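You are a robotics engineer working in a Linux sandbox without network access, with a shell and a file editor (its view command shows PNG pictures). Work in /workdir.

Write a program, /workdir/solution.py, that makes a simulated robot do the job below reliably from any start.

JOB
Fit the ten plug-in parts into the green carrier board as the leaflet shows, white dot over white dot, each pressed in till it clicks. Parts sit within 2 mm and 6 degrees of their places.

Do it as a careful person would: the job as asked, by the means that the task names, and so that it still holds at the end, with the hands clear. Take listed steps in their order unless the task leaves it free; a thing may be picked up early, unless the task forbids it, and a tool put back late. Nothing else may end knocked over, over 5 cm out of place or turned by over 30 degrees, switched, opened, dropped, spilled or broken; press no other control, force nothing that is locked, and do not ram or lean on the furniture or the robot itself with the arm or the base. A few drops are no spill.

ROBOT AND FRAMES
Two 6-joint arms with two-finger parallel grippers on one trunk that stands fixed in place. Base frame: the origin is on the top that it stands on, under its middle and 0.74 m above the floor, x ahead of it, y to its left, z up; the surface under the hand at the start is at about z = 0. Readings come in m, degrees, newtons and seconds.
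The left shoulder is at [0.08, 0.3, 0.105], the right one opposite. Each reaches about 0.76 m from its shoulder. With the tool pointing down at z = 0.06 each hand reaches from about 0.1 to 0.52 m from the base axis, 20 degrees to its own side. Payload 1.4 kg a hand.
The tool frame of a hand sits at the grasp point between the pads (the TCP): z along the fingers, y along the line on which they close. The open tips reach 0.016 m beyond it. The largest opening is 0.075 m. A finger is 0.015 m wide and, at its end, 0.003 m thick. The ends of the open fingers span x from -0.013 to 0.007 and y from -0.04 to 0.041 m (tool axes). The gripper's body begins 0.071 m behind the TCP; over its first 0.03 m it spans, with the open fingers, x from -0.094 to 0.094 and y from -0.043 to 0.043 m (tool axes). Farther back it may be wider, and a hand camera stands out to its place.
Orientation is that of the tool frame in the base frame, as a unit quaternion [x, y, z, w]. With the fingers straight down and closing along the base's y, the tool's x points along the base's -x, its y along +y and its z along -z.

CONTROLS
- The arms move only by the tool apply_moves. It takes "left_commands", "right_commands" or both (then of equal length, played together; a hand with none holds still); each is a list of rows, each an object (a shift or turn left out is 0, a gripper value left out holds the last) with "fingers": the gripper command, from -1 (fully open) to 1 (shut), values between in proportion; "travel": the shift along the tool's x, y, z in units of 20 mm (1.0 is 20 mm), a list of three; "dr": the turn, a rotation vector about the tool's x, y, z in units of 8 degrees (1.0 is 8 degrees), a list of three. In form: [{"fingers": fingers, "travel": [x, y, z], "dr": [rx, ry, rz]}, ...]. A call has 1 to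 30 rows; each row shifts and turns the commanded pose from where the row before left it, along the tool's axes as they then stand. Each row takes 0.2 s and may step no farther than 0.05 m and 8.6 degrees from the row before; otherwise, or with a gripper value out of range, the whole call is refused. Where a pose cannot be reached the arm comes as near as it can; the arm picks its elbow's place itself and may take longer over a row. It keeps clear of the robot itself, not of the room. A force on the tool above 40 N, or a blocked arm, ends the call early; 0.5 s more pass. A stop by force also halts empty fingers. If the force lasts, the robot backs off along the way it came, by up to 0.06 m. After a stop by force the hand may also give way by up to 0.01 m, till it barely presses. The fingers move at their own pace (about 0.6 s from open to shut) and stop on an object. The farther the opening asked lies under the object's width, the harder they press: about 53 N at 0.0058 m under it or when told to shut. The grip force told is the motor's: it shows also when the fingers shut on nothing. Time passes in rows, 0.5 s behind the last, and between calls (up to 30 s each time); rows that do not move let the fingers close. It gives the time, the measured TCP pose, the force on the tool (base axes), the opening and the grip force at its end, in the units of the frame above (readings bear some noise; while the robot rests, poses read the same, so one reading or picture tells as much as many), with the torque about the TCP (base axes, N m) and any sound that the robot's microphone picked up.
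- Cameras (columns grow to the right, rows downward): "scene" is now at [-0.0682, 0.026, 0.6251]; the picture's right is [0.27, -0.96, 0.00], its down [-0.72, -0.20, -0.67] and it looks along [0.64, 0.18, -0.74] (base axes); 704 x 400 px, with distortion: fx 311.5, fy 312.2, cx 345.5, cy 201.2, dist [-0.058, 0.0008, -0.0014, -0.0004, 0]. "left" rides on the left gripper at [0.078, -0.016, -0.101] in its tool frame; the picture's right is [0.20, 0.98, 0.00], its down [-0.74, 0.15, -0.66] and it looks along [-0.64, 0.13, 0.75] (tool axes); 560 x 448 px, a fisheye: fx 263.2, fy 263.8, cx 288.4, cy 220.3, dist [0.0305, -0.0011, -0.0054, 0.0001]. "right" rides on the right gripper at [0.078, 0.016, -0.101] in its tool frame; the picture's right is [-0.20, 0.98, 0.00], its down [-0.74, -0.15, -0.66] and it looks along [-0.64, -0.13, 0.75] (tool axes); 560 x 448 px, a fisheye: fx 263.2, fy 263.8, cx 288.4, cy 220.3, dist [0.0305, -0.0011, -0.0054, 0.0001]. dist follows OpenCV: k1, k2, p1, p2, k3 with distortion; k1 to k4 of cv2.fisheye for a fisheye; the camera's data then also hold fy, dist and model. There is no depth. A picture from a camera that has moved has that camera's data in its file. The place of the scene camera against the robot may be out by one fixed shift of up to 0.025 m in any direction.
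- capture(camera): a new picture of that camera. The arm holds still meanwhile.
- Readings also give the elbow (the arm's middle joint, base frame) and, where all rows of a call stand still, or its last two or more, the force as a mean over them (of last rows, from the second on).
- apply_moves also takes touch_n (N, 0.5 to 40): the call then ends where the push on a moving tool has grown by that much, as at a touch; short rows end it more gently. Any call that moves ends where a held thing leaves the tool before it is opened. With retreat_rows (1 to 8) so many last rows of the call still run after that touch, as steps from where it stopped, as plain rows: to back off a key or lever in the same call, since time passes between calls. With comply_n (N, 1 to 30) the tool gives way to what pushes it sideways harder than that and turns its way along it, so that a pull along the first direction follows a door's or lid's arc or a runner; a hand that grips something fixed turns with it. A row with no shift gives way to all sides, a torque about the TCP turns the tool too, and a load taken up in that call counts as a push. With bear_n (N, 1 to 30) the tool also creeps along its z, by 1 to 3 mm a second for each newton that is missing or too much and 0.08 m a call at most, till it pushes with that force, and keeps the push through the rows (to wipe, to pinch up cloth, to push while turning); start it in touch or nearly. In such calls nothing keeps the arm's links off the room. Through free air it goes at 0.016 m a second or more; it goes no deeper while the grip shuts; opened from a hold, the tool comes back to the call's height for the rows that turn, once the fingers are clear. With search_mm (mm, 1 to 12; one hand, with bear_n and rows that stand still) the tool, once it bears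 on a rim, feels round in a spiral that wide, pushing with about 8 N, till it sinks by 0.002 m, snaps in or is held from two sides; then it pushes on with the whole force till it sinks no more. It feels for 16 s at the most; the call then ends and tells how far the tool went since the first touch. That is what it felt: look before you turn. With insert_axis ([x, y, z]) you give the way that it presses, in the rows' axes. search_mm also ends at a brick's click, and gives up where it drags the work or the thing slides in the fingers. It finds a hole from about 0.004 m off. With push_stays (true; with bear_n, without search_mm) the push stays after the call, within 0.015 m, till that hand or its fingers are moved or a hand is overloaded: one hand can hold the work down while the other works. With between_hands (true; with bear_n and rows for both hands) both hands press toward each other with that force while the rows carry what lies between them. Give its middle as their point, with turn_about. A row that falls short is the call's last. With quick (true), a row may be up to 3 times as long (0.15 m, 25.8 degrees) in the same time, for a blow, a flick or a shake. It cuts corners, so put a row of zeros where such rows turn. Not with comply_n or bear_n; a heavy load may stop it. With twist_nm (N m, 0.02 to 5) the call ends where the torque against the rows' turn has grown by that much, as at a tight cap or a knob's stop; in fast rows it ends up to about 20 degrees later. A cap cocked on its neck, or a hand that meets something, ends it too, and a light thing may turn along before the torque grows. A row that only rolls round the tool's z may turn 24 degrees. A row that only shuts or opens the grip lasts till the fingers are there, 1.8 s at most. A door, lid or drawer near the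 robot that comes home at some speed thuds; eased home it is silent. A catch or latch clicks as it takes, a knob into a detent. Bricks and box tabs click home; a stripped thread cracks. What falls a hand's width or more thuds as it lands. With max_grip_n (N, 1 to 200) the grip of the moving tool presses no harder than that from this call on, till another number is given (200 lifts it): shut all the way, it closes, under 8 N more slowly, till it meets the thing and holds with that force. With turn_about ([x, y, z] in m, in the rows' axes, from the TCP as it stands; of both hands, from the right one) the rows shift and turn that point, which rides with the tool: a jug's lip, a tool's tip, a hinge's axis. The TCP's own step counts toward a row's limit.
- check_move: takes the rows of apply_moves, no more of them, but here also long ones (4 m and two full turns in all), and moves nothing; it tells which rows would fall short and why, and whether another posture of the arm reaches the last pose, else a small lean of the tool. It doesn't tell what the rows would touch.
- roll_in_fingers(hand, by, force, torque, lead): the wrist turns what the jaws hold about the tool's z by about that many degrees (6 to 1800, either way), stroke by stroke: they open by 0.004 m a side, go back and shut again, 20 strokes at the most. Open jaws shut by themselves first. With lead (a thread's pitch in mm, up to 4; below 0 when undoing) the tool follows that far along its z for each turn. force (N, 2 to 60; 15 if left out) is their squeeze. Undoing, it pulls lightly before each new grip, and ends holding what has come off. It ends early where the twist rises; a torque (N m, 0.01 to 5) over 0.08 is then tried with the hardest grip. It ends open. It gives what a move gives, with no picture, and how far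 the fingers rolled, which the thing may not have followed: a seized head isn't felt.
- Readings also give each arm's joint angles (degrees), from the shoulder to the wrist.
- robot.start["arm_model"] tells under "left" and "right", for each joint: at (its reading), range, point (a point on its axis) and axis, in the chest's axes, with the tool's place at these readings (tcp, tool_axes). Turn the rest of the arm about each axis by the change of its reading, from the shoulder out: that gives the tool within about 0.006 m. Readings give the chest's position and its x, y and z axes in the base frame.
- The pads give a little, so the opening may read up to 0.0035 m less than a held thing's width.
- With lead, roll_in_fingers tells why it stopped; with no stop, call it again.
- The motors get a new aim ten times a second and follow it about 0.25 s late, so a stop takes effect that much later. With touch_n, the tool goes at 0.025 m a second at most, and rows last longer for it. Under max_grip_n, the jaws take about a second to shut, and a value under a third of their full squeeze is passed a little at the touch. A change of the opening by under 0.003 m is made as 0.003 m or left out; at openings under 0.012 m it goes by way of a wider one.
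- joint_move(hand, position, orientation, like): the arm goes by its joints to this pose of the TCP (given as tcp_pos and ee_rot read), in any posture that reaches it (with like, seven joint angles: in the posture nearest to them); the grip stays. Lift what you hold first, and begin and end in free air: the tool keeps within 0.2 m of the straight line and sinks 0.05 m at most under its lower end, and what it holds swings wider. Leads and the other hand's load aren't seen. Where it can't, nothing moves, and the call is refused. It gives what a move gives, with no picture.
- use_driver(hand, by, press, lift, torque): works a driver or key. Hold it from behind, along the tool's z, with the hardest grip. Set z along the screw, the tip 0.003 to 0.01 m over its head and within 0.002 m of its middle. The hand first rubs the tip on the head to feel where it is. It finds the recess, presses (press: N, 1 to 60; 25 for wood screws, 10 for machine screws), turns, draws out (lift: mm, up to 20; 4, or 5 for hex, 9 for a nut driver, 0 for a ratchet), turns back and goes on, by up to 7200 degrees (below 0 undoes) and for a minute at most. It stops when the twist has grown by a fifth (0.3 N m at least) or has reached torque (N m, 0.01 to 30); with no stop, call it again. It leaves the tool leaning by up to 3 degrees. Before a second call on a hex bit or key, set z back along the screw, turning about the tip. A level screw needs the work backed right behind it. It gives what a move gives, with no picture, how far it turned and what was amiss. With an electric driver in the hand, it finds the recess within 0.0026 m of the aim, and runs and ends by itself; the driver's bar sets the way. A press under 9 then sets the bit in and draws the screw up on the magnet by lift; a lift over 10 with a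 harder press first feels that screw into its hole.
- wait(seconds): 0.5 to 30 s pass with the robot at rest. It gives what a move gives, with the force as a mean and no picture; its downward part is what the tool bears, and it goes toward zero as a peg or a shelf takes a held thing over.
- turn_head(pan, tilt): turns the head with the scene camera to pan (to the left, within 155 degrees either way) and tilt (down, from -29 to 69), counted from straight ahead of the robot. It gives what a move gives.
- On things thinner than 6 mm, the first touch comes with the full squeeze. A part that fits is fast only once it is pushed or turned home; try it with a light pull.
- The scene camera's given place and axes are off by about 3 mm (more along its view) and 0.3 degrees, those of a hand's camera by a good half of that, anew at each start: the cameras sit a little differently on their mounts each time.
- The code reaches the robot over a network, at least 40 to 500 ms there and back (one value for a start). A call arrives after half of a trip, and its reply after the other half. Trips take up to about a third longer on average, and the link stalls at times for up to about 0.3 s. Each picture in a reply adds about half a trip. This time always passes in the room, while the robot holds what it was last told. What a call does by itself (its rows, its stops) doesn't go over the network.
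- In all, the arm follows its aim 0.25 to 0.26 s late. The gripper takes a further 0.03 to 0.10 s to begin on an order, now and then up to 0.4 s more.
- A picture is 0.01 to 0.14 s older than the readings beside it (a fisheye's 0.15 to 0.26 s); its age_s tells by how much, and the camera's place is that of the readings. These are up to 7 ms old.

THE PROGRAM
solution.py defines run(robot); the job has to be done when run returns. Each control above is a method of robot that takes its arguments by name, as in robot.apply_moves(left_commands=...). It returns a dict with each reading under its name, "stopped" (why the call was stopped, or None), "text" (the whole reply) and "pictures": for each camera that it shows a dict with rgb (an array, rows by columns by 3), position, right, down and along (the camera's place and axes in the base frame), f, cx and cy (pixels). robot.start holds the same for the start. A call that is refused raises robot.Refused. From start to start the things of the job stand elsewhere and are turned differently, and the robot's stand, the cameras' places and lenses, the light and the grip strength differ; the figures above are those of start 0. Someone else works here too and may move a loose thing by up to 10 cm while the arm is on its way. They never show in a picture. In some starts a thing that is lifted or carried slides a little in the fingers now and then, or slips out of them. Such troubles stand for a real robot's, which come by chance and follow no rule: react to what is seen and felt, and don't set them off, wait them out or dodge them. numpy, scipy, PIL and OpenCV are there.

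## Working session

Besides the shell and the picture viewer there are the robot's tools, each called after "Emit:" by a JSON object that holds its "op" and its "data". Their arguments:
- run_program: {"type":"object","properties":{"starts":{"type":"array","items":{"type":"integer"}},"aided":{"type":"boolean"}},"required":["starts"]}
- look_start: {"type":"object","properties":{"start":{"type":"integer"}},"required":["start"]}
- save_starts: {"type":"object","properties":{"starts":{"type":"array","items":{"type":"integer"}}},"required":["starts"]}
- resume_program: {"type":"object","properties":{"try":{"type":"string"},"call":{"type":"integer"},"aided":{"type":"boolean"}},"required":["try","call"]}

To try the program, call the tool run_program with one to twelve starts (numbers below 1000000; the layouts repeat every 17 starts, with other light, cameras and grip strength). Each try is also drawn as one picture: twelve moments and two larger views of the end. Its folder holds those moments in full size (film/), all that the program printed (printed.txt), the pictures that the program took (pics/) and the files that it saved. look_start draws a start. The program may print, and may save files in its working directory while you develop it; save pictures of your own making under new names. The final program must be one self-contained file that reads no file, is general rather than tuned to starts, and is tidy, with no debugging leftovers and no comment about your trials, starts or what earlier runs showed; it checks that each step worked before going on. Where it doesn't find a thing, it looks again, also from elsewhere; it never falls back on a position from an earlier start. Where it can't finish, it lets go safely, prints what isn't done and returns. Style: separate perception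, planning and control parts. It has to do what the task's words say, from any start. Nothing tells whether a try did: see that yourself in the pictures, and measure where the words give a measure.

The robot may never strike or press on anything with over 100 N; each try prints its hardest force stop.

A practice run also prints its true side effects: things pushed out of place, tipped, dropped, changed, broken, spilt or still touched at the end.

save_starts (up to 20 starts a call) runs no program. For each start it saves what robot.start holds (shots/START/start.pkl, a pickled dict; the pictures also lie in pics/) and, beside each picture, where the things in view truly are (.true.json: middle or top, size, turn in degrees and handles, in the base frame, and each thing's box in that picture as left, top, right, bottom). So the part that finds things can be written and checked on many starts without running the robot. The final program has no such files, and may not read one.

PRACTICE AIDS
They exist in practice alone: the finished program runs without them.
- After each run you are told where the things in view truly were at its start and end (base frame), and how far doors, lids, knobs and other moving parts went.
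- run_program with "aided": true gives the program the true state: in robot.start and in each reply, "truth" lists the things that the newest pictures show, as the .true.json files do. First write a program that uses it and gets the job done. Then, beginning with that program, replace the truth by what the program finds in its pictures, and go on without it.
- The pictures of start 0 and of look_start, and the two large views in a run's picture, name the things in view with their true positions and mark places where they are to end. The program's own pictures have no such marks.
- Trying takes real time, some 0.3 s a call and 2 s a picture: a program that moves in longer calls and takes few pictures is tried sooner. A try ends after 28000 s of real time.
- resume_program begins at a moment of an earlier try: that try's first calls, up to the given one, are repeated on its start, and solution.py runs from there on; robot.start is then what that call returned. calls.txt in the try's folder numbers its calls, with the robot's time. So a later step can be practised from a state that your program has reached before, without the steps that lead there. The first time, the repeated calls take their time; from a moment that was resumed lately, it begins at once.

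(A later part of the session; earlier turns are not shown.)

```bash
cd /workdir; cat > dev/base.py <<'EOF'
import numpy as np, cv2, pickle, time
from scipy.spatial.transform import Rotation as Rot
np.set_printoptions(precision=4, suppress=True, linewidth=170)
def rx(a): c,s=np.cos(a),np.sin(a); return np.array([[1,0,0],[0,c,-s],[0,s,c]])
def ry(a): c,s=np.cos(a),np.sin(a); return np.array([[c,0,s],[0,1,0],[-s,0,c]])
def rz(a): c,s=np.cos(a),np.sin(a); return np.array([[c,-s,0],[s,c,0],[0,0,1]])
rad=np.radians; deg=np.degrees
def T(R=np.eye(3),p=(0,0,0)):
    M=np.eye(4); M[:3,:3]=R; M[:3,3]=p; return M
inv=np.linalg.inv
def rotvec(R): return Rot.from_matrix(R[:3,:3]).as_rotvec()
def expr(v): return Rot.from_rotvec(v).as_matrix()
SIDE={'left':-1,'right':1}
LIM=rad(np.array([[-148,173],[-88,118],[2,175],[-88,88],[2,178],[-118,118.]]))
def fk(h,q):
    s=SIDE[h]
    M=T(rz(s*q[0]),(0.06,-0.3*s,0.105))@T(ry(q[1]),(0.02,0,0))@T(ry(q[2]),(0,0,0.264))@T(ry(q[3]),(-0.06,0,0.245))
    return M@T(rx(s*(q[4]-np.pi/2)),(0,0,0.074))@T(rz(s*q[5]))@T(p=(0.044,0,0.1663))
def ik(h,M):
    s=SIDE[h]; R=M[:3,:3]
    W=M[:3,3]-R@np.array([0.044,0,0.1663])-np.array([0.06,-0.3*s,0.105])
    yaw=np.arctan2(W[1],W[0]); N=rz(-yaw)@R
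    a=np.arcsin(np.clip(-N[1,2],-1,1)); phi=np.arctan2(N[0,2],N[2,2])%(2*np.pi); b=np.arctan2(N[1,0],N[1,1])
    r=np.hypot(W[0],W[1])-0.02-0.074*np.sin(phi); z=W[2]-0.074*np.cos(phi)
    l1,l2=0.264,np.hypot(0.06,0.245); c=(r*r+z*z-l1*l1-l2*l2)/(2*l1*l2)
    if abs(c)>1: return None
    e=np.arccos(c); q2=np.arctan2(r,z)-np.arctan2(l2*np.sin(e),l1+l2*np.cos(e)); q3=e+np.arctan2(0.06,0.245)
    return np.array([s*yaw,q2,q3,phi-q2-q3,s*a+np.pi/2,s*b])
def margin(q):
    return -9 if q is None else deg(min((q-LIM[:,0]).min(),(LIM[:,1]-q).min()))
DOWN=np.diag([-1.,1.,-1.])
def ori(yaw=0,pitch=0,roll=0): return rz(rad(yaw))@ry(-rad(pitch))@rx(rad(roll))@DOWN
def meas(r,h): return T(Rot.from_quat(r[h+'_ee_rot']).as_matrix(), r[h+'_tcp_pos'])
def joints(r,h): return rad(np.array(r[h+'_joint angles']))[[0,1,3,4,5,6]]
def row(A,B):
    D=inv(A)@B
    return {'travel':[float(x) for x in D[:3,3]/0.02],'dr':[float(x) for x in deg(rotvec(D))/8]}
def line(A,B,step=0.03,turn=7.):
    rv=rotvec(inv(A)@B); d=B[:3,3]-A[:3,3]
    n=int(max(1,np.ceil(np.linalg.norm(d)/step),np.ceil(deg(np.linalg.norm(rv))/turn)))
    return [T(A[:3,:3]@expr(rv*i/n),A[:3,3]+d*i/n) for i in range(n+1)]
def jline(h,A,B,step=0.035,turn=7.5):
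    qa,qb=ik(h,A),ik(h,B)
    for n in range(1,200):
        P=[A]+[fk(h,qa+(qb-qa)*i/n) for i in range(1,n)]+[B]
        if all(np.linalg.norm(a[:3,3]-b[:3,3])<step and deg(np.linalg.norm(rotvec(inv(a)@b)))<turn for a,b in zip(P,P[1:])): return P
def campose(p):
    R=np.array([p['right'],p['down'],p['along']]).T; u,_,v=np.linalg.svd(R)
    return T(u@v,p['position'])
class Arm:
    def __init__(s,robot,h,log):
        s.robot,s.h,s.log=robot,h,log; s.r=robot.start; s.cmd=meas(s.r,h)
    def play(s,P,fingers=None,**kw):
        rows=[row(a,b) for a,b in zip(P,P[1:])]
        if fingers is not None:
            for x in rows: x['fingers']=fingers
        for i in range(0,len(rows),30):
            s.r=s.robot.apply_moves(**{s.h+'_commands':rows[i:i+30]},**kw)
            if s.r['stopped'] or 'out of reach' in s.r['text']: print('!!',s.r['stopped'],[l for l in s.r['text'].split('\n') if 'reach' in l])
        s.cmd=P[-1]; s.log.append(('move',s.h,s.cmd,s.r)); return s.r
    def to(s,B,**kw): return s.play(line(s.cmd,B),**kw)
    def jto(s,B,**kw): return s.play(jline(s.h,s.cmd,B),**kw)
    def jmove(s,B):
        s.r=s.robot.joint_move(hand=s.h,position=[float(x) for x in B[:3,3]],orientation=[float(x) for x in Rot.from_matrix(B[:3,:3]).as_quat()])
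        s.cmd=B; s.log.append(('jmove',s.h,s.cmd,s.r)); return s.r
    def pic(s,cam=None,tag=None):
        cam=cam or s.h
        c=s.robot.capture(camera=cam); s.log.append(('pic',cam,c['pictures'][cam],s.r,tag,c.get('truth'))); return c['pictures'][cam]
    def rep(s,tag=''):
        M=meas(s.r,s.h)
        print(tag,'t',s.r['time'],'dp',np.round((M[:3,3]-s.cmd[:3,3])*1000,1),'dq',np.round(deg(ik(s.h,M)-ik(s.h,s.cmd)),2),'F',s.r[s.h+'_wrist_force'],s.r[s.h+'_torque'],'w',s.r[s.h+'_width'],s.r[s.h+'_gripper_force'])
EOF
python3 - <<'EOF'
import sys; sys.path.insert(0,'/workdir/dev')
from base import *
L=pickle.load(open('/workdir/runs/003_start6/log.pkl','rb'))
for r in L:
    if 'time' in r:
        q=joints(r,'left'); M=meas(r,'left')
        print(np.round(deg(ik('left',M)-q),2), np.round((fk('left',q)-M)[:3,3]*1000,1), np.round(deg(ik('right',meas(r,'right'))-joints(r,'right')),2))
EOF
cat > solution.py <<'EOF'
import sys; sys.path.insert(0,'/workdir/dev')
from base import *
def run(robot):
    log=[]
    a=Arm(robot,'left',log)
    M=T(ori(0,0),(0.32,0.1,0.08))
    print(deg(ik('left',M)))
    a.jmove(M); a.rep('jm'); print(a.r['text'])
    q0=ik('left',M)
    for j in range(6):
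        q=q0.copy()
        for d in [0.5]*5+[-0.5]*10+[0.5]*5:
            q[j]+=rad(d)*(1 if j<3 else 1.5)
            a.to(fk('left',q)); a.rep(f'j{j+1} {deg(q[j]-q0[j]):+.2f}')
    r=robot.wait(seconds=3); a.r=r; a.rep('wait')
    pickle.dump(log, open('log.pkl','wb'))
EOF
```

```text
[-0.01 -0.07  0.07 -0.01 -0.02 -0.03] [ 0.2 -0.1 -0.2] [ 0.01  0.04 -0.03  0.03 -0.    0.05]
[ 0.01  0.06 -0.06  0.04  0.07  0.01] [-0.2 -0.1  0.1] [-0.01  0.04 -0.03  0.03 -0.    0.03]
[-0.02  0.07 -0.16  0.16 -0.02  0.  ] [-0.1 -0.  -0.2] [ 0.01  0.04 -0.03  0.03 -0.    0.05]
[-0.    0.02  0.03  0.05 -0.05  0.08] [0.3 0.  0.4] [ 0.01  0.04 -0.03  0.03 -0.    0.05]
[ 0.06 -0.51  0.99 -0.55  0.15  0.01] [ 0.2 -0.1 -0.1] [ 0.01  0.04 -0.03  0.03 -0.    0.05]
[-0.03 -0.04 -0.01 -0.01  0.03 -0.11] [-0.2 -0.3 -0.4] [ 0.01  0.04 -0.03  0.03 -0.    0.05]
[-0.    0.12 -0.16  0.11  0.11 -0.02] [-0.3 -0.2  0.1] [ 0.02  0.04 -0.03  0.03 -0.    0.06]
[ 0.01  0.41 -0.8   0.48 -0.04  0.1 ] [0.2 0.2 0.1] [ 0.01  0.04 -0.03  0.03 -0.    0.05]
[-0.01  0.1  -0.23  0.17 -0.07  0.02] [-0.   0.2 -0.2] [ 0.01  0.04 -0.03  0.03 -0.    0.05]
[-0.01  0.06 -0.13  0.16  0.03 -0.01] [ 0.  -0.2 -0. ] [ 0.01  0.04 -0.03  0.03 -0.    0.05]
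[-0.02 -0.01 -0.03  0.    0.01 -0.02] [-0.2 -0.1 -0.2] [ 0.02  0.02  0.    0.02 -0.    0.06]
[ 0.04 -0.01  0.01  0.03 -0.07 -0.04] [ 0.3  0.2 -0.2] [ 0.01  0.02  0.    0.02 -0.    0.05]
[-0.03 -0.09  0.08 -0.08  0.04  0.05] [-0.2 -0.2 -0.1] [ 0.04  0.02  0.    0.02 -0.    0.08]
[-0.03 -0.03  0.08 -0.04  0.06 -0.01] [-0.1 -0.4  0.2] [-0.04  0.04 -0.03  0.03 -0.    0.  ]
[-0.08  0.03 -0.    0.05 -0.09 -0.14] [-0.  -0.3  0. ] [ 0.02  0.02  0.    0.02 -0.    0.06]
```

Emit:
{"op": "run_program", "data": {"starts": [6]}}

```text
start 6: the program ran to its end; ended at 126 s after 122 calls; force stops 0; side effects: none; picture: runs/004_start6/film.png
truly, at the start (base frame, m): motor driver module middle [0.129, -0.169, 0.011], turned -113.0 degrees; motor driver module middle [0.385, 0.164, 0.011], turned -126.0 degrees; motor driver module middle [0.198, -0.15, 0.011], turned -30.0 degrees; regulator module middle [0.125, 0.209, 0.01], turned 67.0 degrees; processor module middle [0.171, -0.015, 0.007], turned -165.0 degrees; motion sensor module middle [0.264, 0.21, 0.009], turned 171.0 degrees; radio module middle [0.477, -0.104, 0.01], turned 108.0 degrees; power relay middle [0.236, -0.28, 0.009], turned 17.0 degrees; fuse cartridge middle [0.143, 0.124, 0.005], turned 72.0 degrees; round buzzer middle [0.221, -0.22, 0.009], turned 50.0 degrees; leaflet middle [0.617, -0.009, 0.133], turned -90.0 degrees
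truly, at the end (base frame, m): motor driver module middle [0.129, -0.169, 0.011], turned -113.0 degrees; motor driver module middle [0.385, 0.164, 0.011], turned -126.0 degrees; motor driver module middle [0.198, -0.15, 0.011], turned -30.0 degrees; regulator module middle [0.125, 0.209, 0.01], turned 67.0 degrees; processor module middle [0.171, -0.015, 0.007], turned -165.0 degrees; motion sensor module middle [0.264, 0.21, 0.009], turned 171.0 degrees; radio module middle [0.477, -0.104, 0.01], turned 108.0 degrees; power relay middle [0.236, -0.28, 0.009], turned 17.0 degrees; fuse cartridge middle [0.143, 0.124, 0.005], turned 72.0 degrees; round buzzer middle [0.221, -0.22, 0.009], turned 50.0 degrees; leaflet middle [0.617, -0.009, 0.133], turned -90.0 degrees
5] [-0.1, -0.01, -0.06] w 0.075 0.1
j6 +2.25 t 105.4 dp [-0.5 -1.4 -0.2] dq [-0.02 -0.15  0.28 -0.42 -0.63 -0.44] F [-0.2, 0.1, -0.1] [-0.02, 0.04, -0.07] w 0.075 0.0
j6 +3.00 t 106.4 dp [-0.7 -1.2 -0.2] dq [ 0.04 -0.11  0.22 -0.34 -0.54 -0.67] F [-0.5, -0.1, 1.2] [-0.06, 0.01, -0.02] w 0.075 0.0
j6 +3.75 t 107.4 dp [-0.5 -1.2 -0.4] dq [ 0.   -0.1   0.26 -0.39 -0.53 -0.43] F [0.9, -1.1, 0.2] [-0.05, 0.0, -0.06] w 0.075 0.0
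j6 +3.00 t 108.5 dp [-1.  -1.6 -0.4] dq [-0.   -0.12  0.3  -0.32 -0.6   0.21] F [-2.5, 2.6, -2.1] [-0.1, -0.02, 0.04] w 0.075 0.1
j6 +2.25 t 109.5 dp [-0.6 -2.8 -0.4] dq [ 0.08 -0.09  0.24 -0.45 -0.63  0.58] F [-3.4, 2.8, 0.4] [0.01, 0.07, 0.0] w 0.075 0.0
j6 +1.50 t 110.4 dp [-0.2 -1.6 -0.6] dq [-0.05 -0.07  0.26 -0.42 -0.54  0.39] F [-0.1, 0.0, 0.0] [-0.01, 0.02, 0.08] w 0.075 0.1
j6 +0.75 t 111.5 dp [-0.6 -2.1 -0.5] dq [ 0.03 -0.09  0.27 -0.4  -0.54  0.55] F [-0.2, 0.5, -0.6] [-0.05, 0.01, 0.05] w 0.075 0.0
j6 +0.00 t 112.5 dp [-0.6 -1.5 -0.6] dq [-0.06 -0.05  0.26 -0.33 -0.6   0.28] F [-2.7, 1.9, -1.6] [-0.06, 0.0, 0.1] w 0.075 0.0
j6 -0.75 t 113.5 dp [-0.6 -2.1 -0.6] dq [ 0.02 -0.09  0.28 -0.41 -0.54  0.55] F [0.0, -0.2, 0.8] [-0.03, 0.02, 0.07] w 0.075 0.0
j6 -1.50 t 114.5 dp [-0.4 -2.1 -0.3] dq [ 0.04 -0.15  0.27 -0.44 -0.48  0.51] F [0.9, -1.8, 1.1] [-0.06, 0.03, 0.09] w 0.075 0.0
j6 -2.25 t 115.5 dp [-0.8 -2.5 -0.5] dq [ 0.09 -0.08  0.25 -0.38 -0.54  0.74] F [-0.5, -0.2, 0.1] [-0.06, 0.03, 0.04] w 0.075 0.1
j6 -3.00 t 116.5 dp [-0.9 -2.3 -0.6] dq [ 0.08 -0.09  0.29 -0.4  -0.55  0.56] F [-2.8, 1.1, -0.8] [-0.06, 0.0, 0.04] w 0.075 0.0
j6 -3.75 t 117.5 dp [-0.4 -2.4 -0.5] dq [ 0.05 -0.13  0.29 -0.52 -0.58  0.36] F [2.1, -2.4, 1.9] [-0.04, 0.01, 0.09] w 0.075 0.0
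j6 -3.00 t 118.5 dp [-1.1 -1.5 -0.3] dq [ 0.09 -0.01  0.13 -0.16 -0.51 -0.23] F [-2.0, 1.5, -1.8] [-0.08, -0.04, -0.04] w 0.075 0.0
j6 -2.25 t 119.5 dp [-0.6 -1.7 -0.4] dq [ 0.1  -0.14  0.29 -0.45 -0.49 -0.28] F [0.0, -0.3, 1.3] [-0.05, 0.0, -0.03] w 0.075 0.1
j6 -1.50 t 120.5 dp [-1.  -1.7 -0.3] dq [ 0.11 -0.12  0.25 -0.34 -0.54 -0.45] F [-0.7, -0.1, -0.7] [-0.08, -0.03, -0.03] w 0.075 0.1
j6 -0.75 t 121.5 dp [-0.7 -1.3 -0.4] dq [ 0.02 -0.12  0.28 -0.37 -0.54 -0.37] F [-1.7, 1.6, 0.0] [-0.11, -0.01, -0.07] w 0.075 0.1
j6 +0.00 t 122.5 dp [-0.8 -1.6 -0.4] dq [ 0.08 -0.1   0.25 -0.37 -0.54 -0.38] F [-1.2, 2.3, -0.5] [-0.1, 0.02, -0.07] w 0.075 0.1
wait t 126.3 dp [-0.7 -1.6 -0.3] dq [ 0.07 -0.08  0.2  -0.34 -0.54 -0.39] F [-1.5, 1.3, -0.8] [-0.04, -0.02, -0.05] w 0.075 0.1
```

```bash
cd /workdir/runs/004_start6; head -105 printed.txt | cut -c1-130 | awk 'NR<=22 || 1' | sed -e 's/ w 0.075.*//' | head -105
```

```text
[33.3407 20.7725 90.1711 69.0564 90.     33.3407]
jm t 1.2 dp [-0.9 -1.1 -2. ] dq [-0.1   0.62 -0.22  0.19 -0.79 -0.45] F [6.0, -2.6, 0.6] [0.02, 0.11, -0.08]
time: 1.2
left_tcp_pos: [0.3191, 0.0989, 0.078]
left_ee_rot: [0.003, 1.0, -0.003, -0.008]
left_wrist_force: [6.0, -2.6, 0.6]
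left_torque: [0.02, 0.11, -0.08]
left_width: 0.075
left_gripper_force: 0.0
left_joint angles: [33.2, 21.4, 0.0, 90.0, 69.2, 89.2, 32.9]
left_elbow: [0.1569, 0.2361, 0.3509]
right_tcp_pos: [0.3991, -0.2944, 0.121]
right_ee_rot: [0.003, 1.0, 0.006, -0.01]
right_wrist_force: [1.1, -0.4, -0.3]
right_torque: [-0.03, 0.02, -0.01]
right_width: 0.075
right_gripper_force: 0.0
right_joint angles: [0.5, 26.1, 0.0, 73.5, 81.5, 89.3, 0.8]
right_elbow: [0.196, -0.2991, 0.342]
chest position: [-0.0, 0.0, 0.105]
chest axes: [[1.0, 0.0, 0.0], [0.0, 1.0, 0.0], [0.0, 0.0, 1.0]]
head pan, tilt: [0.3, 62.5]
j1 +0.50 t 2.3 dp [-0.1  1.  -2.6] dq [-0.26  0.64 -0.13  0.23 -0.34 -0.34] F [4.6, -1.5, 0.9] [0.0, 0.11, -0.05]
j1 +1.00 t 3.3 dp [-0.4  0.6 -2.6] dq [-0.15  0.7  -0.22  0.32 -0.25 -0.29] F [4.4, -1.4, 0.3] [-0.02, 0.09, -0.04]
j1 +1.50 t 4.3 dp [ 0.   0.4 -2.6] dq [-0.2   0.62 -0.13  0.15 -0.29 -0.08] F [6.9, -3.8, 2.1] [0.03, 0.09, -0.1]
j1 +2.00 t 5.4 dp [-0.5 -0.  -2.7] dq [-0.06  0.65 -0.15  0.2  -0.2   0.11] F [5.0, -2.4, 1.5] [-0.02, 0.09, -0.08]
j1 +2.50 t 6.4 dp [-0.3  0.4 -2.5] dq [-0.19  0.79 -0.35  0.44 -0.33  0.02] F [0.1, 0.1, -0.3] [-0.01, 0.05, 0.0]
j1 +2.00 t 7.6 dp [-1.2  0.1 -2.7] dq [-0.04  0.6  -0.06  0.25 -0.26  0.13] F [-2.1, 2.3, -1.2] [-0.09, 0.0, -0.02]
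j1 +1.50 t 8.6 dp [-2.7 -1.9 -2.8] dq [ 0.4   0.62 -0.06  0.24 -0.26  0.06] F [-0.7, 0.0, -1.3] [-0.04, 0.03, -0.04]
j1 +1.00 t 9.6 dp [-2.5 -2.  -2.9] dq [ 0.42  0.57  0.    0.12 -0.2   0.15] F [-0.6, 0.0, -1.0] [-0.03, 0.02, -0.03]
j1 +0.50 t 10.7 dp [-2.7 -1.7 -2.8] dq [ 0.38  0.58 -0.01  0.22 -0.26  0.08] F [-3.1, 1.1, -2.0] [-0.08, -0.06, -0.05]
j1 +0.00 t 11.7 dp [-2.4 -2.3 -2.6] dq [ 0.52  0.43  0.09 -0.01 -0.06  0.17] F [4.5, -2.1, -0.2] [-0.08, 0.12, -0.07]
j1 -0.50 t 12.7 dp [-2.2 -1.  -2.9] dq [ 0.35  0.59 -0.03  0.26  0.01  0.08] F [-1.0, -0.1, -1.2] [-0.09, 0.01, 0.01]
j1 -1.00 t 13.7 dp [-2.8 -1.5 -2.9] dq [0.46 0.56 0.02 0.25 0.01 0.15] F [-1.8, 0.3, -1.3] [-0.07, -0.02, -0.04]
j1 -1.50 t 14.7 dp [-2.4 -0.8 -2.9] dq [ 0.29  0.46  0.15  0.15 -0.08  0.05] F [-4.8, 3.1, -3.6] [-0.12, -0.01, -0.07]
j1 -2.00 t 15.7 dp [-2.5 -1.  -2.8] dq [ 0.33  0.47  0.12  0.18 -0.08  0.05] F [-3.5, 2.9, -2.0] [-0.1, -0.05, -0.07]
j1 -2.50 t 16.7 dp [-2.3 -0.7 -2.8] dq [ 0.23  0.42  0.19  0.1  -0.17  0.02] F [-2.5, 1.6, -1.0] [-0.13, -0.03, -0.1]
j1 -2.00 t 17.8 dp [-1.   0.5 -3. ] dq [ 0.01  0.47  0.14  0.06 -0.02 -0.04] F [2.2, 0.7, 1.9] [-0.12, 0.06, -0.08]
j1 -1.50 t 18.8 dp [-0.1  1.7 -2.4] dq [-0.32  0.49  0.    0.21 -0.17 -0.1 ] F [0.2, 1.1, -1.5] [-0.04, 0.01, 0.01]
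j1 -1.00 t 19.7 dp [-0.6  1.4 -2.7] dq [-0.21  0.51  0.05  0.21 -0.08  0.05] F [-0.5, 0.8, -0.5] [-0.04, 0.0, -0.02]
j1 -0.50 t 20.7 dp [-0.7  0.9 -2.5] dq [-0.08  0.45  0.06  0.16 -0.02 -0.01] F [0.7, -0.1, -0.7] [-0.07, 0.01, 0.03]
j1 +0.00 t 21.7 dp [-0.1  1.4 -2.6] dq [-0.24  0.59 -0.09  0.27 -0.09 -0.01] F [-1.5, 2.3, -1.6] [-0.06, -0.05, -0.04]
j2 +0.50 t 22.7 dp [-0.2  1.  -0.6] dq [-0.19 -0.06  0.25 -0.09 -0.12  0.04] F [4.0, -0.9, 1.3] [0.04, 0.1, -0.05]
j2 +1.00 t 23.7 dp [-0.5  1.2  1.6] dq [-0.14 -0.48  0.27  0.03  0.01  0.09] F [-2.7, 3.4, -0.7] [-0.08, 0.02, -0.04]
j2 +1.50 t 24.7 dp [-0.4  0.7  3.6] dq [-0.18 -0.94  0.39 -0.15 -0.25 -0.07] F [-1.2, 0.8, 0.9] [0.02, 0.04, -0.02]
j2 +2.00 t 25.7 dp [-0.4  0.5  2.7] dq [-0.17 -0.75  0.36 -0.15 -0.27 -0.06] F [1.3, -0.7, 0.8] [0.03, 0.06, -0.02]
j2 +2.50 t 26.7 dp [-0.5  0.3  4.5] dq [-0.08 -1.08  0.36 -0.09 -0.15  0.04] F [-0.2, 2.3, 1.0] [-0.01, 0.05, -0.01]
j2 +2.00 t 27.7 dp [-0.7  1.3  1.3] dq [-0.22 -0.41  0.29  0.07 -0.18  0.01] F [-4.9, 2.1, -0.5] [-0.06, -0.02, 0.05]
j2 +1.50 t 28.7 dp [-1.2  1.1 -1.1] dq [-0.11  0.01  0.31  0.03 -0.11  0.01] F [0.1, 1.6, -1.7] [-0.08, -0.02, -0.01]
j2 +1.00 t 29.7 dp [-0.8  1.4 -3.2] dq [-0.21  0.42  0.29 -0.03 -0.15  0.02] F [4.3, -3.4, -1.7] [-0.02, 0.04, 0.01]
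j2 +0.50 t 30.7 dp [-1.3  1.5 -6. ] dq [-0.14  1.04  0.17  0.13 -0.11 -0.03] F [1.8, -0.4, -1.3] [-0.01, -0.01, -0.02]
j2 +0.00 t 31.7 dp [-0.5  0.5 -4.8] dq [-0.03  0.76  0.18 -0.11  0.    0.08] F [6.2, -2.4, 0.2] [0.0, 0.11, -0.05]
j2 -0.50 t 32.8 dp [-1.   0.9 -5.6] dq [-0.06  0.96  0.13  0.07 -0.03  0.05] F [2.5, -0.8, -0.7] [-0.06, -0.02, -0.02]
j2 -1.00 t 33.7 dp [-1.   1.  -5.6] dq [-0.07  1.01  0.07  0.17 -0.03  0.04] F [1.3, -1.2, -2.3] [-0.03, -0.05, 0.02]
j2 -1.50 t 34.7 dp [-0.6  0.8 -2.6] dq [-0.09  0.34  0.22 -0.04 -0.04  0.03] F [3.5, -1.6, -0.8] [-0.01, 0.0, 0.02]
j2 -2.00 t 35.7 dp [-0.5  0.8 -5.2] dq [-0.06  0.79  0.24 -0.11  0.03  0.05] F [5.0, -2.1, 0.8] [-0.05, 0.05, -0.02]
j2 -2.50 t 36.7 dp [-0.1  1.2 -6. ] dq [-0.14  1.05  0.09  0.02  0.05 -0.03] F [3.8, -3.5, 0.5] [-0.04, 0.07, 0.03]
j2 -2.00 t 37.9 dp [-1.3  1.3 -2.8] dq [0.   0.35 0.26 0.13 0.15 0.11] F [-3.2, 3.1, -2.4] [-0.16, -0.05, -0.09]
j2 -1.50 t 38.9 dp [-0.9  0.8 -0.3] dq [-0.06 -0.16  0.32 -0.05 -0.04  0.05] F [-0.8, 0.7, -0.5] [0.04, 0.03, -0.03]
j2 -1.00 t 40.0 dp [-0.7  0.5  1.8] dq [-0.03 -0.63  0.38 -0.15 -0.04  0.08] F [2.0, -0.9, 1.7] [0.07, 0.06, -0.04]
j2 -0.50 t 41.1 dp [-0.6  1.   2.6] dq [-0.11 -0.76  0.38 -0.1  -0.04  0.  ] F [-2.2, 1.8, 1.1] [0.03, 0.06, 0.04]
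j2 +0.00 t 42.1 dp [-1.4  1.   2.7] dq [-0.05 -0.76  0.39  0.06 -0.07  0.06] F [-0.9, 0.7, -0.6] [-0.04, 0.0, 0.01]
j3 +0.50 t 43.1 dp [ 1.  -0.7  4.1] dq [-0.   -0.72 -0.08 -0.12 -0.    0.11] F [1.0, -0.1, 1.5] [0.01, 0.01, 0.0]
j3 +1.00 t 44.1 dp [ 1.4 -0.3  4.2] dq [-0.15 -0.6  -0.25  0.04 -0.13 -0.03] F [-0.3, -0.4, 1.7] [0.04, 0.03, 0.05]
j3 +1.50 t 45.1 dp [0.  0.  2.8] dq [-0.06 -0.55  0.04  0.03 -0.12 -0.06] F [-3.8, 3.0, 0.2] [-0.04, 0.0, -0.03]
j3 +2.00 t 46.1 dp [0.2 0.  3.1] dq [-0.09 -0.61  0.04  0.   -0.12  0.02] F [-3.1, 2.5, -1.0] [0.02, -0.13, -0.01]
j3 +2.50 t 47.1 dp [ 1.  -0.3  3.5] dq [-0.11 -0.53 -0.18  0.05 -0.11  0.  ] F [-0.7, 0.3, 1.1] [0.02, -0.02, -0.03]
j3 +2.00 t 48.1 dp [-1.   0.2  1.7] dq [ 0.   -0.66  0.45 -0.2  -0.09  0.12] F [2.7, -1.0, 1.5] [0.06, 0.01, -0.04]
j3 +1.50 t 49.1 dp [-1.   1.1  0.9] dq [-0.09 -0.37  0.3   0.06 -0.02  0.03] F [-5.2, 4.1, -2.0] [-0.04, 0.02, -0.03]
j3 +1.00 t 50.0 dp [-1.4  1.5  0.1] dq [-0.13 -0.28  0.41  0.05 -0.09 -0.01] F [-3.8, 2.6, -2.8] [-0.01, -0.02, 0.02]
j3 +0.50 t 51.1 dp [-1.4  0.9  0.7] dq [ 0.01 -0.33  0.31  0.09  0.03  0.12] F [-6.4, 4.5, -2.8] [-0.04, -0.02, -0.03]
j3 +0.00 t 52.1 dp [-2.7  1.7 -1.1] dq [-0.   -0.29  0.72 -0.01  0.    0.11] F [-2.9, 2.6, -1.5] [-0.02, 0.01, -0.03]
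j3 -0.50 t 53.1 dp [-1.9  1.7 -0.5] dq [-0.13 -0.29  0.55  0.01 -0.13 -0.02] F [-3.6, 2.2, -1.3] [0.03, -0.03, -0.04]
j3 -1.00 t 54.1 dp [-2.7  2.2 -1.3] dq [-0.08 -0.35  0.83 -0.05 -0.04  0.04] F [-2.9, 3.0, -2.1] [0.03, 0.01, 0.0]
j3 -1.50 t 55.1 dp [-1.3  1.5 -0.3] dq [-0.12 -0.34  0.54 -0.1  -0.04  0.11] F [-3.5, 3.1, -1.7] [-0.01, -0.03, -0.05]
j3 -2.00 t 56.1 dp [-0.9  1.1 -0.7] dq [-0.07 -0.22  0.47 -0.16  0.02  0.04] F [-4.0, 2.9, -1.3] [-0.05, 0.03, -0.03]
j3 -2.50 t 57.0 dp [-1.9  1.6 -1.7] dq [-0.03 -0.22  0.71 -0.15  0.05  0.08] F [-4.7, 3.6, -2.4] [-0.02, -0.02, 0.01]
j3 -2.00 t 58.1 dp [ 0.7 -0.4  0.7] dq [-0.01 -0.16  0.02 -0.19  0.02  0.1 ] F [1.7, -1.7, 1.2] [0.02, 0.02, 0.0]
j3 -1.50 t 59.1 dp [ 2.1 -1.6  2.4] dq [ 0.07 -0.19 -0.39 -0.18  0.12  0.18] F [1.4, -0.5, 0.8] [0.01, 0.02, -0.03]
j3 -1.00 t 60.1 dp [ 1.  -0.2  1.1] dq [-0.08 -0.21 -0.02 -0.17 -0.04  0.03] F [2.7, -0.9, 1.6] [0.0, -0.01, 0.03]
j3 -0.50 t 61.1 dp [ 2.  -1.2  2.3] dq [ 0.01 -0.19 -0.37 -0.12  0.09  0.13] F [2.8, -1.1, 1.6] [0.01, 0.01, -0.01]
j3 +0.00 t 62.1 dp [ 0.9 -0.4  1.1] dq [-0.04 -0.22 -0.01 -0.18 -0.    0.08] F [3.1, -1.5, 1.4] [0.02, 0.0, -0.02]
j4 +0.75 t 63.1 dp [ 2.3 -1.2  0.3] dq [-0.05 -0.15  0.02 -0.62  0.    0.06] F [3.0, -1.6, 0.6] [-0.02, -0.02, -0.02]
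j4 +1.50 t 64.1 dp [ 2.6 -0.9 -0.3] dq [-0.18 -0.11  0.12 -0.74 -0.09  0.05] F [-3.0, 1.9, -0.6] [-0.02, -0.15, 0.08]
j4 +2.25 t 65.0 dp [ 2.8 -1.4 -0.1] dq [-0.15 -0.26  0.23 -0.95 -0.15  0.07] F [2.1, -0.6, 0.4] [-0.01, -0.1, 0.05]
j4 +3.00 t 66.0 dp [ 1.1 -0.9  0. ] dq [-0.03 -0.26  0.24 -0.57 -0.08  0.09] F [0.8, -0.7, 0.1] [-0.05, -0.06, 0.01]
j4 +3.75 t 67.0 dp [ 2.2 -1.  -0.2] dq [-0.09 -0.2   0.18 -0.74 -0.04  0.02] F [0.0, -1.6, 0.8] [-0.02, -0.05, 0.03]
j4 +3.00 t 68.0 dp [-0.2  0.5  0.3] dq [-0.08 -0.14  0.11  0.01 -0.04  0.03] F [-1.5, 1.0, 0.1] [-0.03, -0.01, 0.01]
j4 +2.25 t 69.0 dp [-2.   1.8  0.9] dq [-0.13 -0.24  0.22  0.44 -0.11 -0.02] F [-1.5, 1.9, -1.0] [0.08, 0.04, 0.07]
j4 +1.50 t 70.0 dp [-3.6  2.5  1. ] dq [-0.09 -0.15  0.16  0.91 -0.08  0.14] F [-2.5, 2.1, -1.1] [0.08, 0.1, -0.02]
j4 +0.75 t 71.0 dp [-1.6  1.3  0.6] dq [-0.06 -0.16  0.14  0.35 -0.03  0.06] F [0.4, -0.1, 0.2] [0.07, 0.05, -0.03]
j4 +0.00 t 72.0 dp [-2.8  1.3  0.7] dq [ 0.08 -0.17  0.15  0.59  0.03  0.19] F [-0.3, 0.3, 0.3] [0.02, 0.11, -0.09]
j4 -0.75 t 73.0 dp [-2.3  2.   0.9] dq [-0.1  -0.16  0.11  0.64 -0.03  0.13] F [-2.2, 1.6, -0.8] [0.15, 0.11, 0.0]
j4 -1.50 t 74.2 dp [-2.8  1.9  0.9] dq [-0.02 -0.14  0.07  0.74 -0.    0.1 ] F [3.2, -3.0, 2.2] [0.12, 0.14, 0.02]
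j4 -2.25 t 75.1 dp [-4.   2.4  0.9] dq [ 0.05 -0.2   0.18  0.93  0.06  0.16] F [-2.5, 1.5, -0.2] [0.03, 0.04, -0.02]
j4 -3.00 t 76.1 dp [-2.7  1.3  0.7] dq [ 0.06 -0.06 -0.01  0.75  0.02  0.17] F [-4.7, 2.5, 0.1] [0.08, 0.05, -0.02]
j4 -3.75 t 77.1 dp [-1.9  2.   0.8] dq [-0.12 -0.21  0.15  0.51 -0.02  0.11] F [5.1, -2.9, 2.8] [0.14, 0.11, 0.0]
j4 -3.00 t 78.2 dp [ 0.3 -0.2  0.1] dq [ 0.02 -0.18  0.19 -0.26  0.08  0.14] F [2.5, -2.1, 1.2] [0.03, 0.03, 0.05]
j4 -2.25 t 79.2 dp [ 2.2 -1.7 -0.1] dq [ 0.07 -0.18  0.19 -0.84  0.12  0.18] F [4.6, -2.3, 1.2] [-0.02, -0.04, 0.0]
j4 -1.50 t 80.2 dp [ 1.4 -1.7 -0.5] dq [ 0.14 -0.24  0.35 -0.87  0.12  0.26] F [0.0, 0.8, -0.9] [-0.05, -0.05, -0.02]
j4 -0.75 t 81.2 dp [ 1.7 -2.1 -0.7] dq [ 0.17 -0.07  0.17 -0.78  0.12  0.28] F [-4.2, 3.8, -1.5] [-0.19, -0.06, -0.11]
j4 +0.00 t 82.2 dp [ 2.7 -2.6 -0.6] dq [ 0.11 -0.2   0.26 -1.14  0.03  0.22] F [0.2, 0.3, 0.7] [-0.04, -0.05, -0.02]
j5 +0.75 t 83.3 dp [ 1.4 -2.8 -0.3] dq [-0.   -0.16  0.22 -0.86 -0.5   0.23] F [2.8, -1.8, 1.0] [-0.05, -0.04, -0.01]
j5 +1.50 t 84.3 dp [ 0.7 -1.9 -0.3] dq [-0.04 -0.16  0.25 -0.64 -0.45  0.19] F [-5.1, 2.8, -1.6] [-0.15, -0.07, 0.04]
j5 +2.25 t 85.2 dp [ 0.4 -3.  -0.3] dq [ 0.08 -0.2   0.29 -0.76 -0.57  0.19] F [3.2, -1.8, 0.9] [-0.07, 0.06, -0.01]
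```

```bash
cd /workdir; cat >> dev/base.py <<'EOF'
def camT(h):
    s=SIDE[h]
    r=np.array([-s*0.203,0.979,0.]); a=np.array([-0.643,-s*0.133,0.754]); r/=np.linalg.norm(r); a-=r*(a@r); a/=np.linalg.norm(a)
    return T(np.array([r,np.cross(a,r),a]).T,(0.078,s*0.016,-0.101))
def view_pose(h,target,yaw,pitch,z,ahead):
    """tool pose with TCP at height z, target `ahead` m in front of the TCP"""
    R=ori(yaw,pitch); f=rz(rad(yaw))@np.array([1.,0,0])
    p=np.array(target,float)-f*ahead; p[2]=z
    return T(R,p)
def basedist(h,M):
    b=np.array([0.06,-0.3*SIDE[h]])
    pts=[M@np.array([x,y,z,1]) for x,y,z in [(0,0,0),(0.095,0,-0.1),(-0.09,0,-0.1),(0,0.06,-0.08),(0,-0.06,-0.08),(-0.044,0,-0.166)]]
    return min(min(np.linalg.norm(p[:2]-b) for p in pts), min(np.linalg.norm(p[:2]-[-0.03,0]) for p in pts)+0.02)
EOF
cat > solution.py <<'EOF'
import sys; sys.path.insert(0,'/workdir/dev')
from base import *
def run(robot):
    log=[]
    A={h:Arm(robot,h,log) for h in SIDE}
    home={h:T(ori(0,0),(0.33,-0.36*SIDE[h],0.11)) for h in SIDE}
    for h in SIDE: A[h].jmove(home[h])
    things=robot.start['truth']
    def visit(a,M,tag):
        up=lambda X:T(X[:3,:3],(X[0,3],X[1,3],max(X[2,3],0.085)))
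        if margin(ik(a.h,M))<3 or margin(ik(a.h,up(M)))<2 or basedist(a.h,M)<0.12 or M[0,3]>0.47: return False
        P=line(a.cmd,up(a.cmd))+jline(a.h,up(a.cmd),up(M))[1:]+line(up(M),M)[1:]
        if min(p[2,3] for p in P)<0.04: return False
        a.play(P); time.sleep(0.2); a.pic(tag=tag); return True
    for h in SIDE:
        a=A[h]
        # board
        for (x,y) in [(0.36,0.06),(0.36,-0.06),(0.27,0.06),(0.27,-0.06),(0.31,0.0)]:
            for yaw,pitch,z,ahead in [(0,0,0.06,-0.04),(0,30,0.07,-0.05),(90*SIDE[h],20,0.065,-0.05),(-60*SIDE[h],20,0.065,-0.05),(150*SIDE[h],10,0.065,-0.05)]:
                visit(a,view_pose(h,(x,y,0),yaw,pitch,z,ahead),'board')
        for i,t in enumerate(things):
            if t['name']=='leaflet': continue
            for yaw in range(-150,181,45):
                for pitch,z,ahead in [(30,0.05,-0.045),(0,0.05,-0.05)][:(1 if (yaw+150)%90 else 2)]:
                    if abs(t['centre'][1]+0.3*SIDE[h])<0.33:
                        visit(a,view_pose(h,t['centre'],yaw,pitch,z,ahead),(i,t['name']))
        visit(a,home[h],'home')
    pickle.dump(log, open('log.pkl','wb'))
EOF
```

```text
(no output)
```

Emit:
{"op": "run_program", "data": {"starts": [6], "aided": true}}

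```text
start 6: the program ran to its end; ended at 457 s after 213 calls; force stops 0; side effects: none; picture: runs/005_start6/film.png
truly, at the start (base frame, m): motor driver module middle [0.129, -0.169, 0.011], turned -113.0 degrees; motor driver module middle [0.385, 0.164, 0.011], turned -126.0 degrees; motor driver module middle [0.198, -0.15, 0.011], turned -30.0 degrees; regulator module middle [0.125, 0.209, 0.01], turned 67.0 degrees; processor module middle [0.171, -0.015, 0.007], turned -165.0 degrees; motion sensor module middle [0.264, 0.21, 0.009], turned 171.0 degrees; radio module middle [0.477, -0.104, 0.01], turned 108.0 degrees; power relay middle [0.236, -0.28, 0.009], turned 17.0 degrees; fuse cartridge middle [0.143, 0.124, 0.005], turned 72.0 degrees; round buzzer middle [0.221, -0.22, 0.009], turned 50.0 degrees; leaflet middle [0.617, -0.009, 0.133], turned -90.0 degrees
truly, at the end (base frame, m): motor driver module middle [0.129, -0.169, 0.011], turned -113.0 degrees; motor driver module middle [0.385, 0.164, 0.011], turned -126.0 degrees; motor driver module middle [0.189, -0.208, 0.011], turned -28.0 degrees; regulator module middle [0.125, 0.209, 0.01], turned 67.0 degrees; processor module middle [0.171, -0.015, 0.007], turned -165.0 degrees; motion sensor module middle [0.264, 0.21, 0.009], turned 171.0 degrees; radio module middle [0.477, -0.104, 0.01], turned 108.0 degrees; power relay middle [0.236, -0.28, 0.009], turned 17.0 degrees; fuse cartridge middle [0.143, 0.124, 0.005], turned 72.0 degrees; round buzzer middle [0.221, -0.22, 0.009], turned 50.0 degrees
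!! None ["right hand out of reach, approached as far as the arm can: row 10 (row 10: the arm would meet the robot's body; short by 0.002 m and 4.0 degrees)"]
!! None ['right hand out of reach, approached as far as the arm can: row 8 (row 8: joint 4 at its end (1 is at the shoulder); short by 0.004 m and 5.0 degrees)']
!! None ['right hand out of reach, approached as far as the arm can: row 1 (row 1: joint 4 at its end (1 is at the shoulder); short by 0.017 m and 0.0 degrees)']
!! None ['right hand out of reach, approached as far as the arm can: row 1 (row 1: joint 4 at its end (1 is at the shoulder); short by 0.016 m and 0.0 degrees)']
!! None ['right hand out of reach, approached as far as the arm can: row 1 (row 1: joint 4 at its end (1 is at the shoulder); short by 0.018 m and 0.0 degrees)']
```

```bash
cd /workdir; cat >> dev/base.py <<'EOF'
def project(p,X):
    """X camera-frame points -> pixels"""
    X=np.asarray(X,float); k=p['dist']
    if p['model']=='fisheye':
        r=np.hypot(X[...,0],X[...,1])+1e-12; th=np.arctan2(r,X[...,2]); t2=th*th
        s=th*(1+t2*(k[0]+t2*(k[1]+t2*(k[2]+t2*k[3]))))/r; x,y=X[...,0]*s,X[...,1]*s
    else:
        u,v=X[...,0]/X[...,2],X[...,1]/X[...,2]; r2=u*u+v*v; g=1+r2*(k[0]+r2*(k[1]+r2*k[4]))
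        x=u*g+2*k[2]*u*v+k[3]*(r2+2*u*u); y=v*g+k[2]*(r2+2*v*v)+2*k[3]*u*v
    return np.stack([x*p['f']+p['cx'],y*p['fy']+p['cy']],-1)
def rays(p,uv):
    uv=np.asarray(uv,float); k=p['dist']; x=(uv[...,0]-p['cx'])/p['f']; y=(uv[...,1]-p['cy'])/p['fy']
    if p['model']=='fisheye':
        d=np.hypot(x,y)+1e-12; th=d.copy()
        for _ in range(6):
            t2=th*th; th=d/(1+t2*(k[0]+t2*(k[1]+t2*(k[2]+t2*k[3]))))
        s=np.sin(th)/d; return np.stack([x*s,y*s,np.cos(th)],-1)
    u,v=x.copy(),y.copy()
    for _ in range(8):
        r2=u*u+v*v; g=1+r2*(k[0]+r2*(k[1]+r2*k[4]))
        u,v=(x-2*k[2]*u*v-k[3]*(r2+2*u*u))/g,(y-k[2]*(r2+2*v*v)-2*k[3]*u*v)/g
    D=np.stack([u,v,np.ones_like(u)],-1); return D/np.linalg.norm(D,axis=-1,keepdims=True)
def app(M,X): return np.asarray(X,float)@M[:3,:3].T+M[:3,3]
def zoom(p,target,half=0.03,n=300,C=None,gain=1.3,up=(0,0,1)):
    """pinhole view aimed at a world point, world z up"""
    C=campose(p) if C is None else C
    d=np.array(target)-C[:3,3]; L=np.linalg.norm(d); d/=L
    r=np.cross(d,up); r/=np.linalg.norm(r); dn=np.cross(d,r)
    g=(np.arange(n)-(n-1)/2)/(n/2)*half/L
    D=d+g[None,:,None]*r+g[:,None,None]*dn
    uv=project(p,D@C[:3,:3]).astype(np.float32)
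    return np.clip(cv2.remap(p['rgb'],uv[...,0],uv[...,1],cv2.INTER_CUBIC)*gain,0,255).astype(np.uint8)
def sheet(ims,cols,path):
    from PIL import Image
    ims=list(ims)
    while len(ims)%cols: ims.append(ims[0]*0)
    Image.fromarray(np.vstack([np.hstack(ims[i:i+cols]) for i in range(0,len(ims),cols)])).save(path)
def label(im,s):
    im=np.ascontiguousarray(im); cv2.putText(im,str(s),(3,14),0,0.45,(255,255,0),1,cv2.LINE_AA); return im
EOF
python3 - <<'EOF'
import sys; sys.path.insert(0,'/workdir/dev')
from base import *
from collections import Counter
L=[x for x in pickle.load(open('/workdir/runs/005_start6/log.pkl','rb')) if x[0]=='pic']
print(Counter(x[4] for x in L))
th=pickle.load(open('/workdir/shots/6/start.pkl','rb'))
import json
th=json.load(open('/workdir/shots/6/pics/000_scene.true.json'))['things']
ims=[]
for i in (1,3,4,5):
    k=0
    for n,x in enumerate(L):
        if isinstance(x[4],tuple) and x[4][0]==i and k<5:
            ims.append(label(zoom(x[2],th[i]['centre'],0.035),n)); k+=1
sheet(ims,5,'/workdir/pics/a.png')
ims=[]
for i in (6,7,8,9):
    k=0
    for n,x in enumerate(L):
        if isinstance(x[4],tuple) and x[4][0]==i and k<5:
            ims.append(label(zoom(x[2],th[i]['centre'],0.035),n)); k+=1
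sheet(ims,5,'/workdir/pics/b.png')
EOF
```

```text
Counter({'board': 40, (4, 'processor module'): 16, (1, 'motor driver module'): 8, (5, 'motion sensor module'): 8, (2, 'motor driver module'): 8, (8, 'fuse cartridge'): 6, (9, 'round buzzer'): 6, (7, 'power relay'): 5, 'home': 2, (0, 'motor driver module'): 1, (6, 'radio module'): 1})
```

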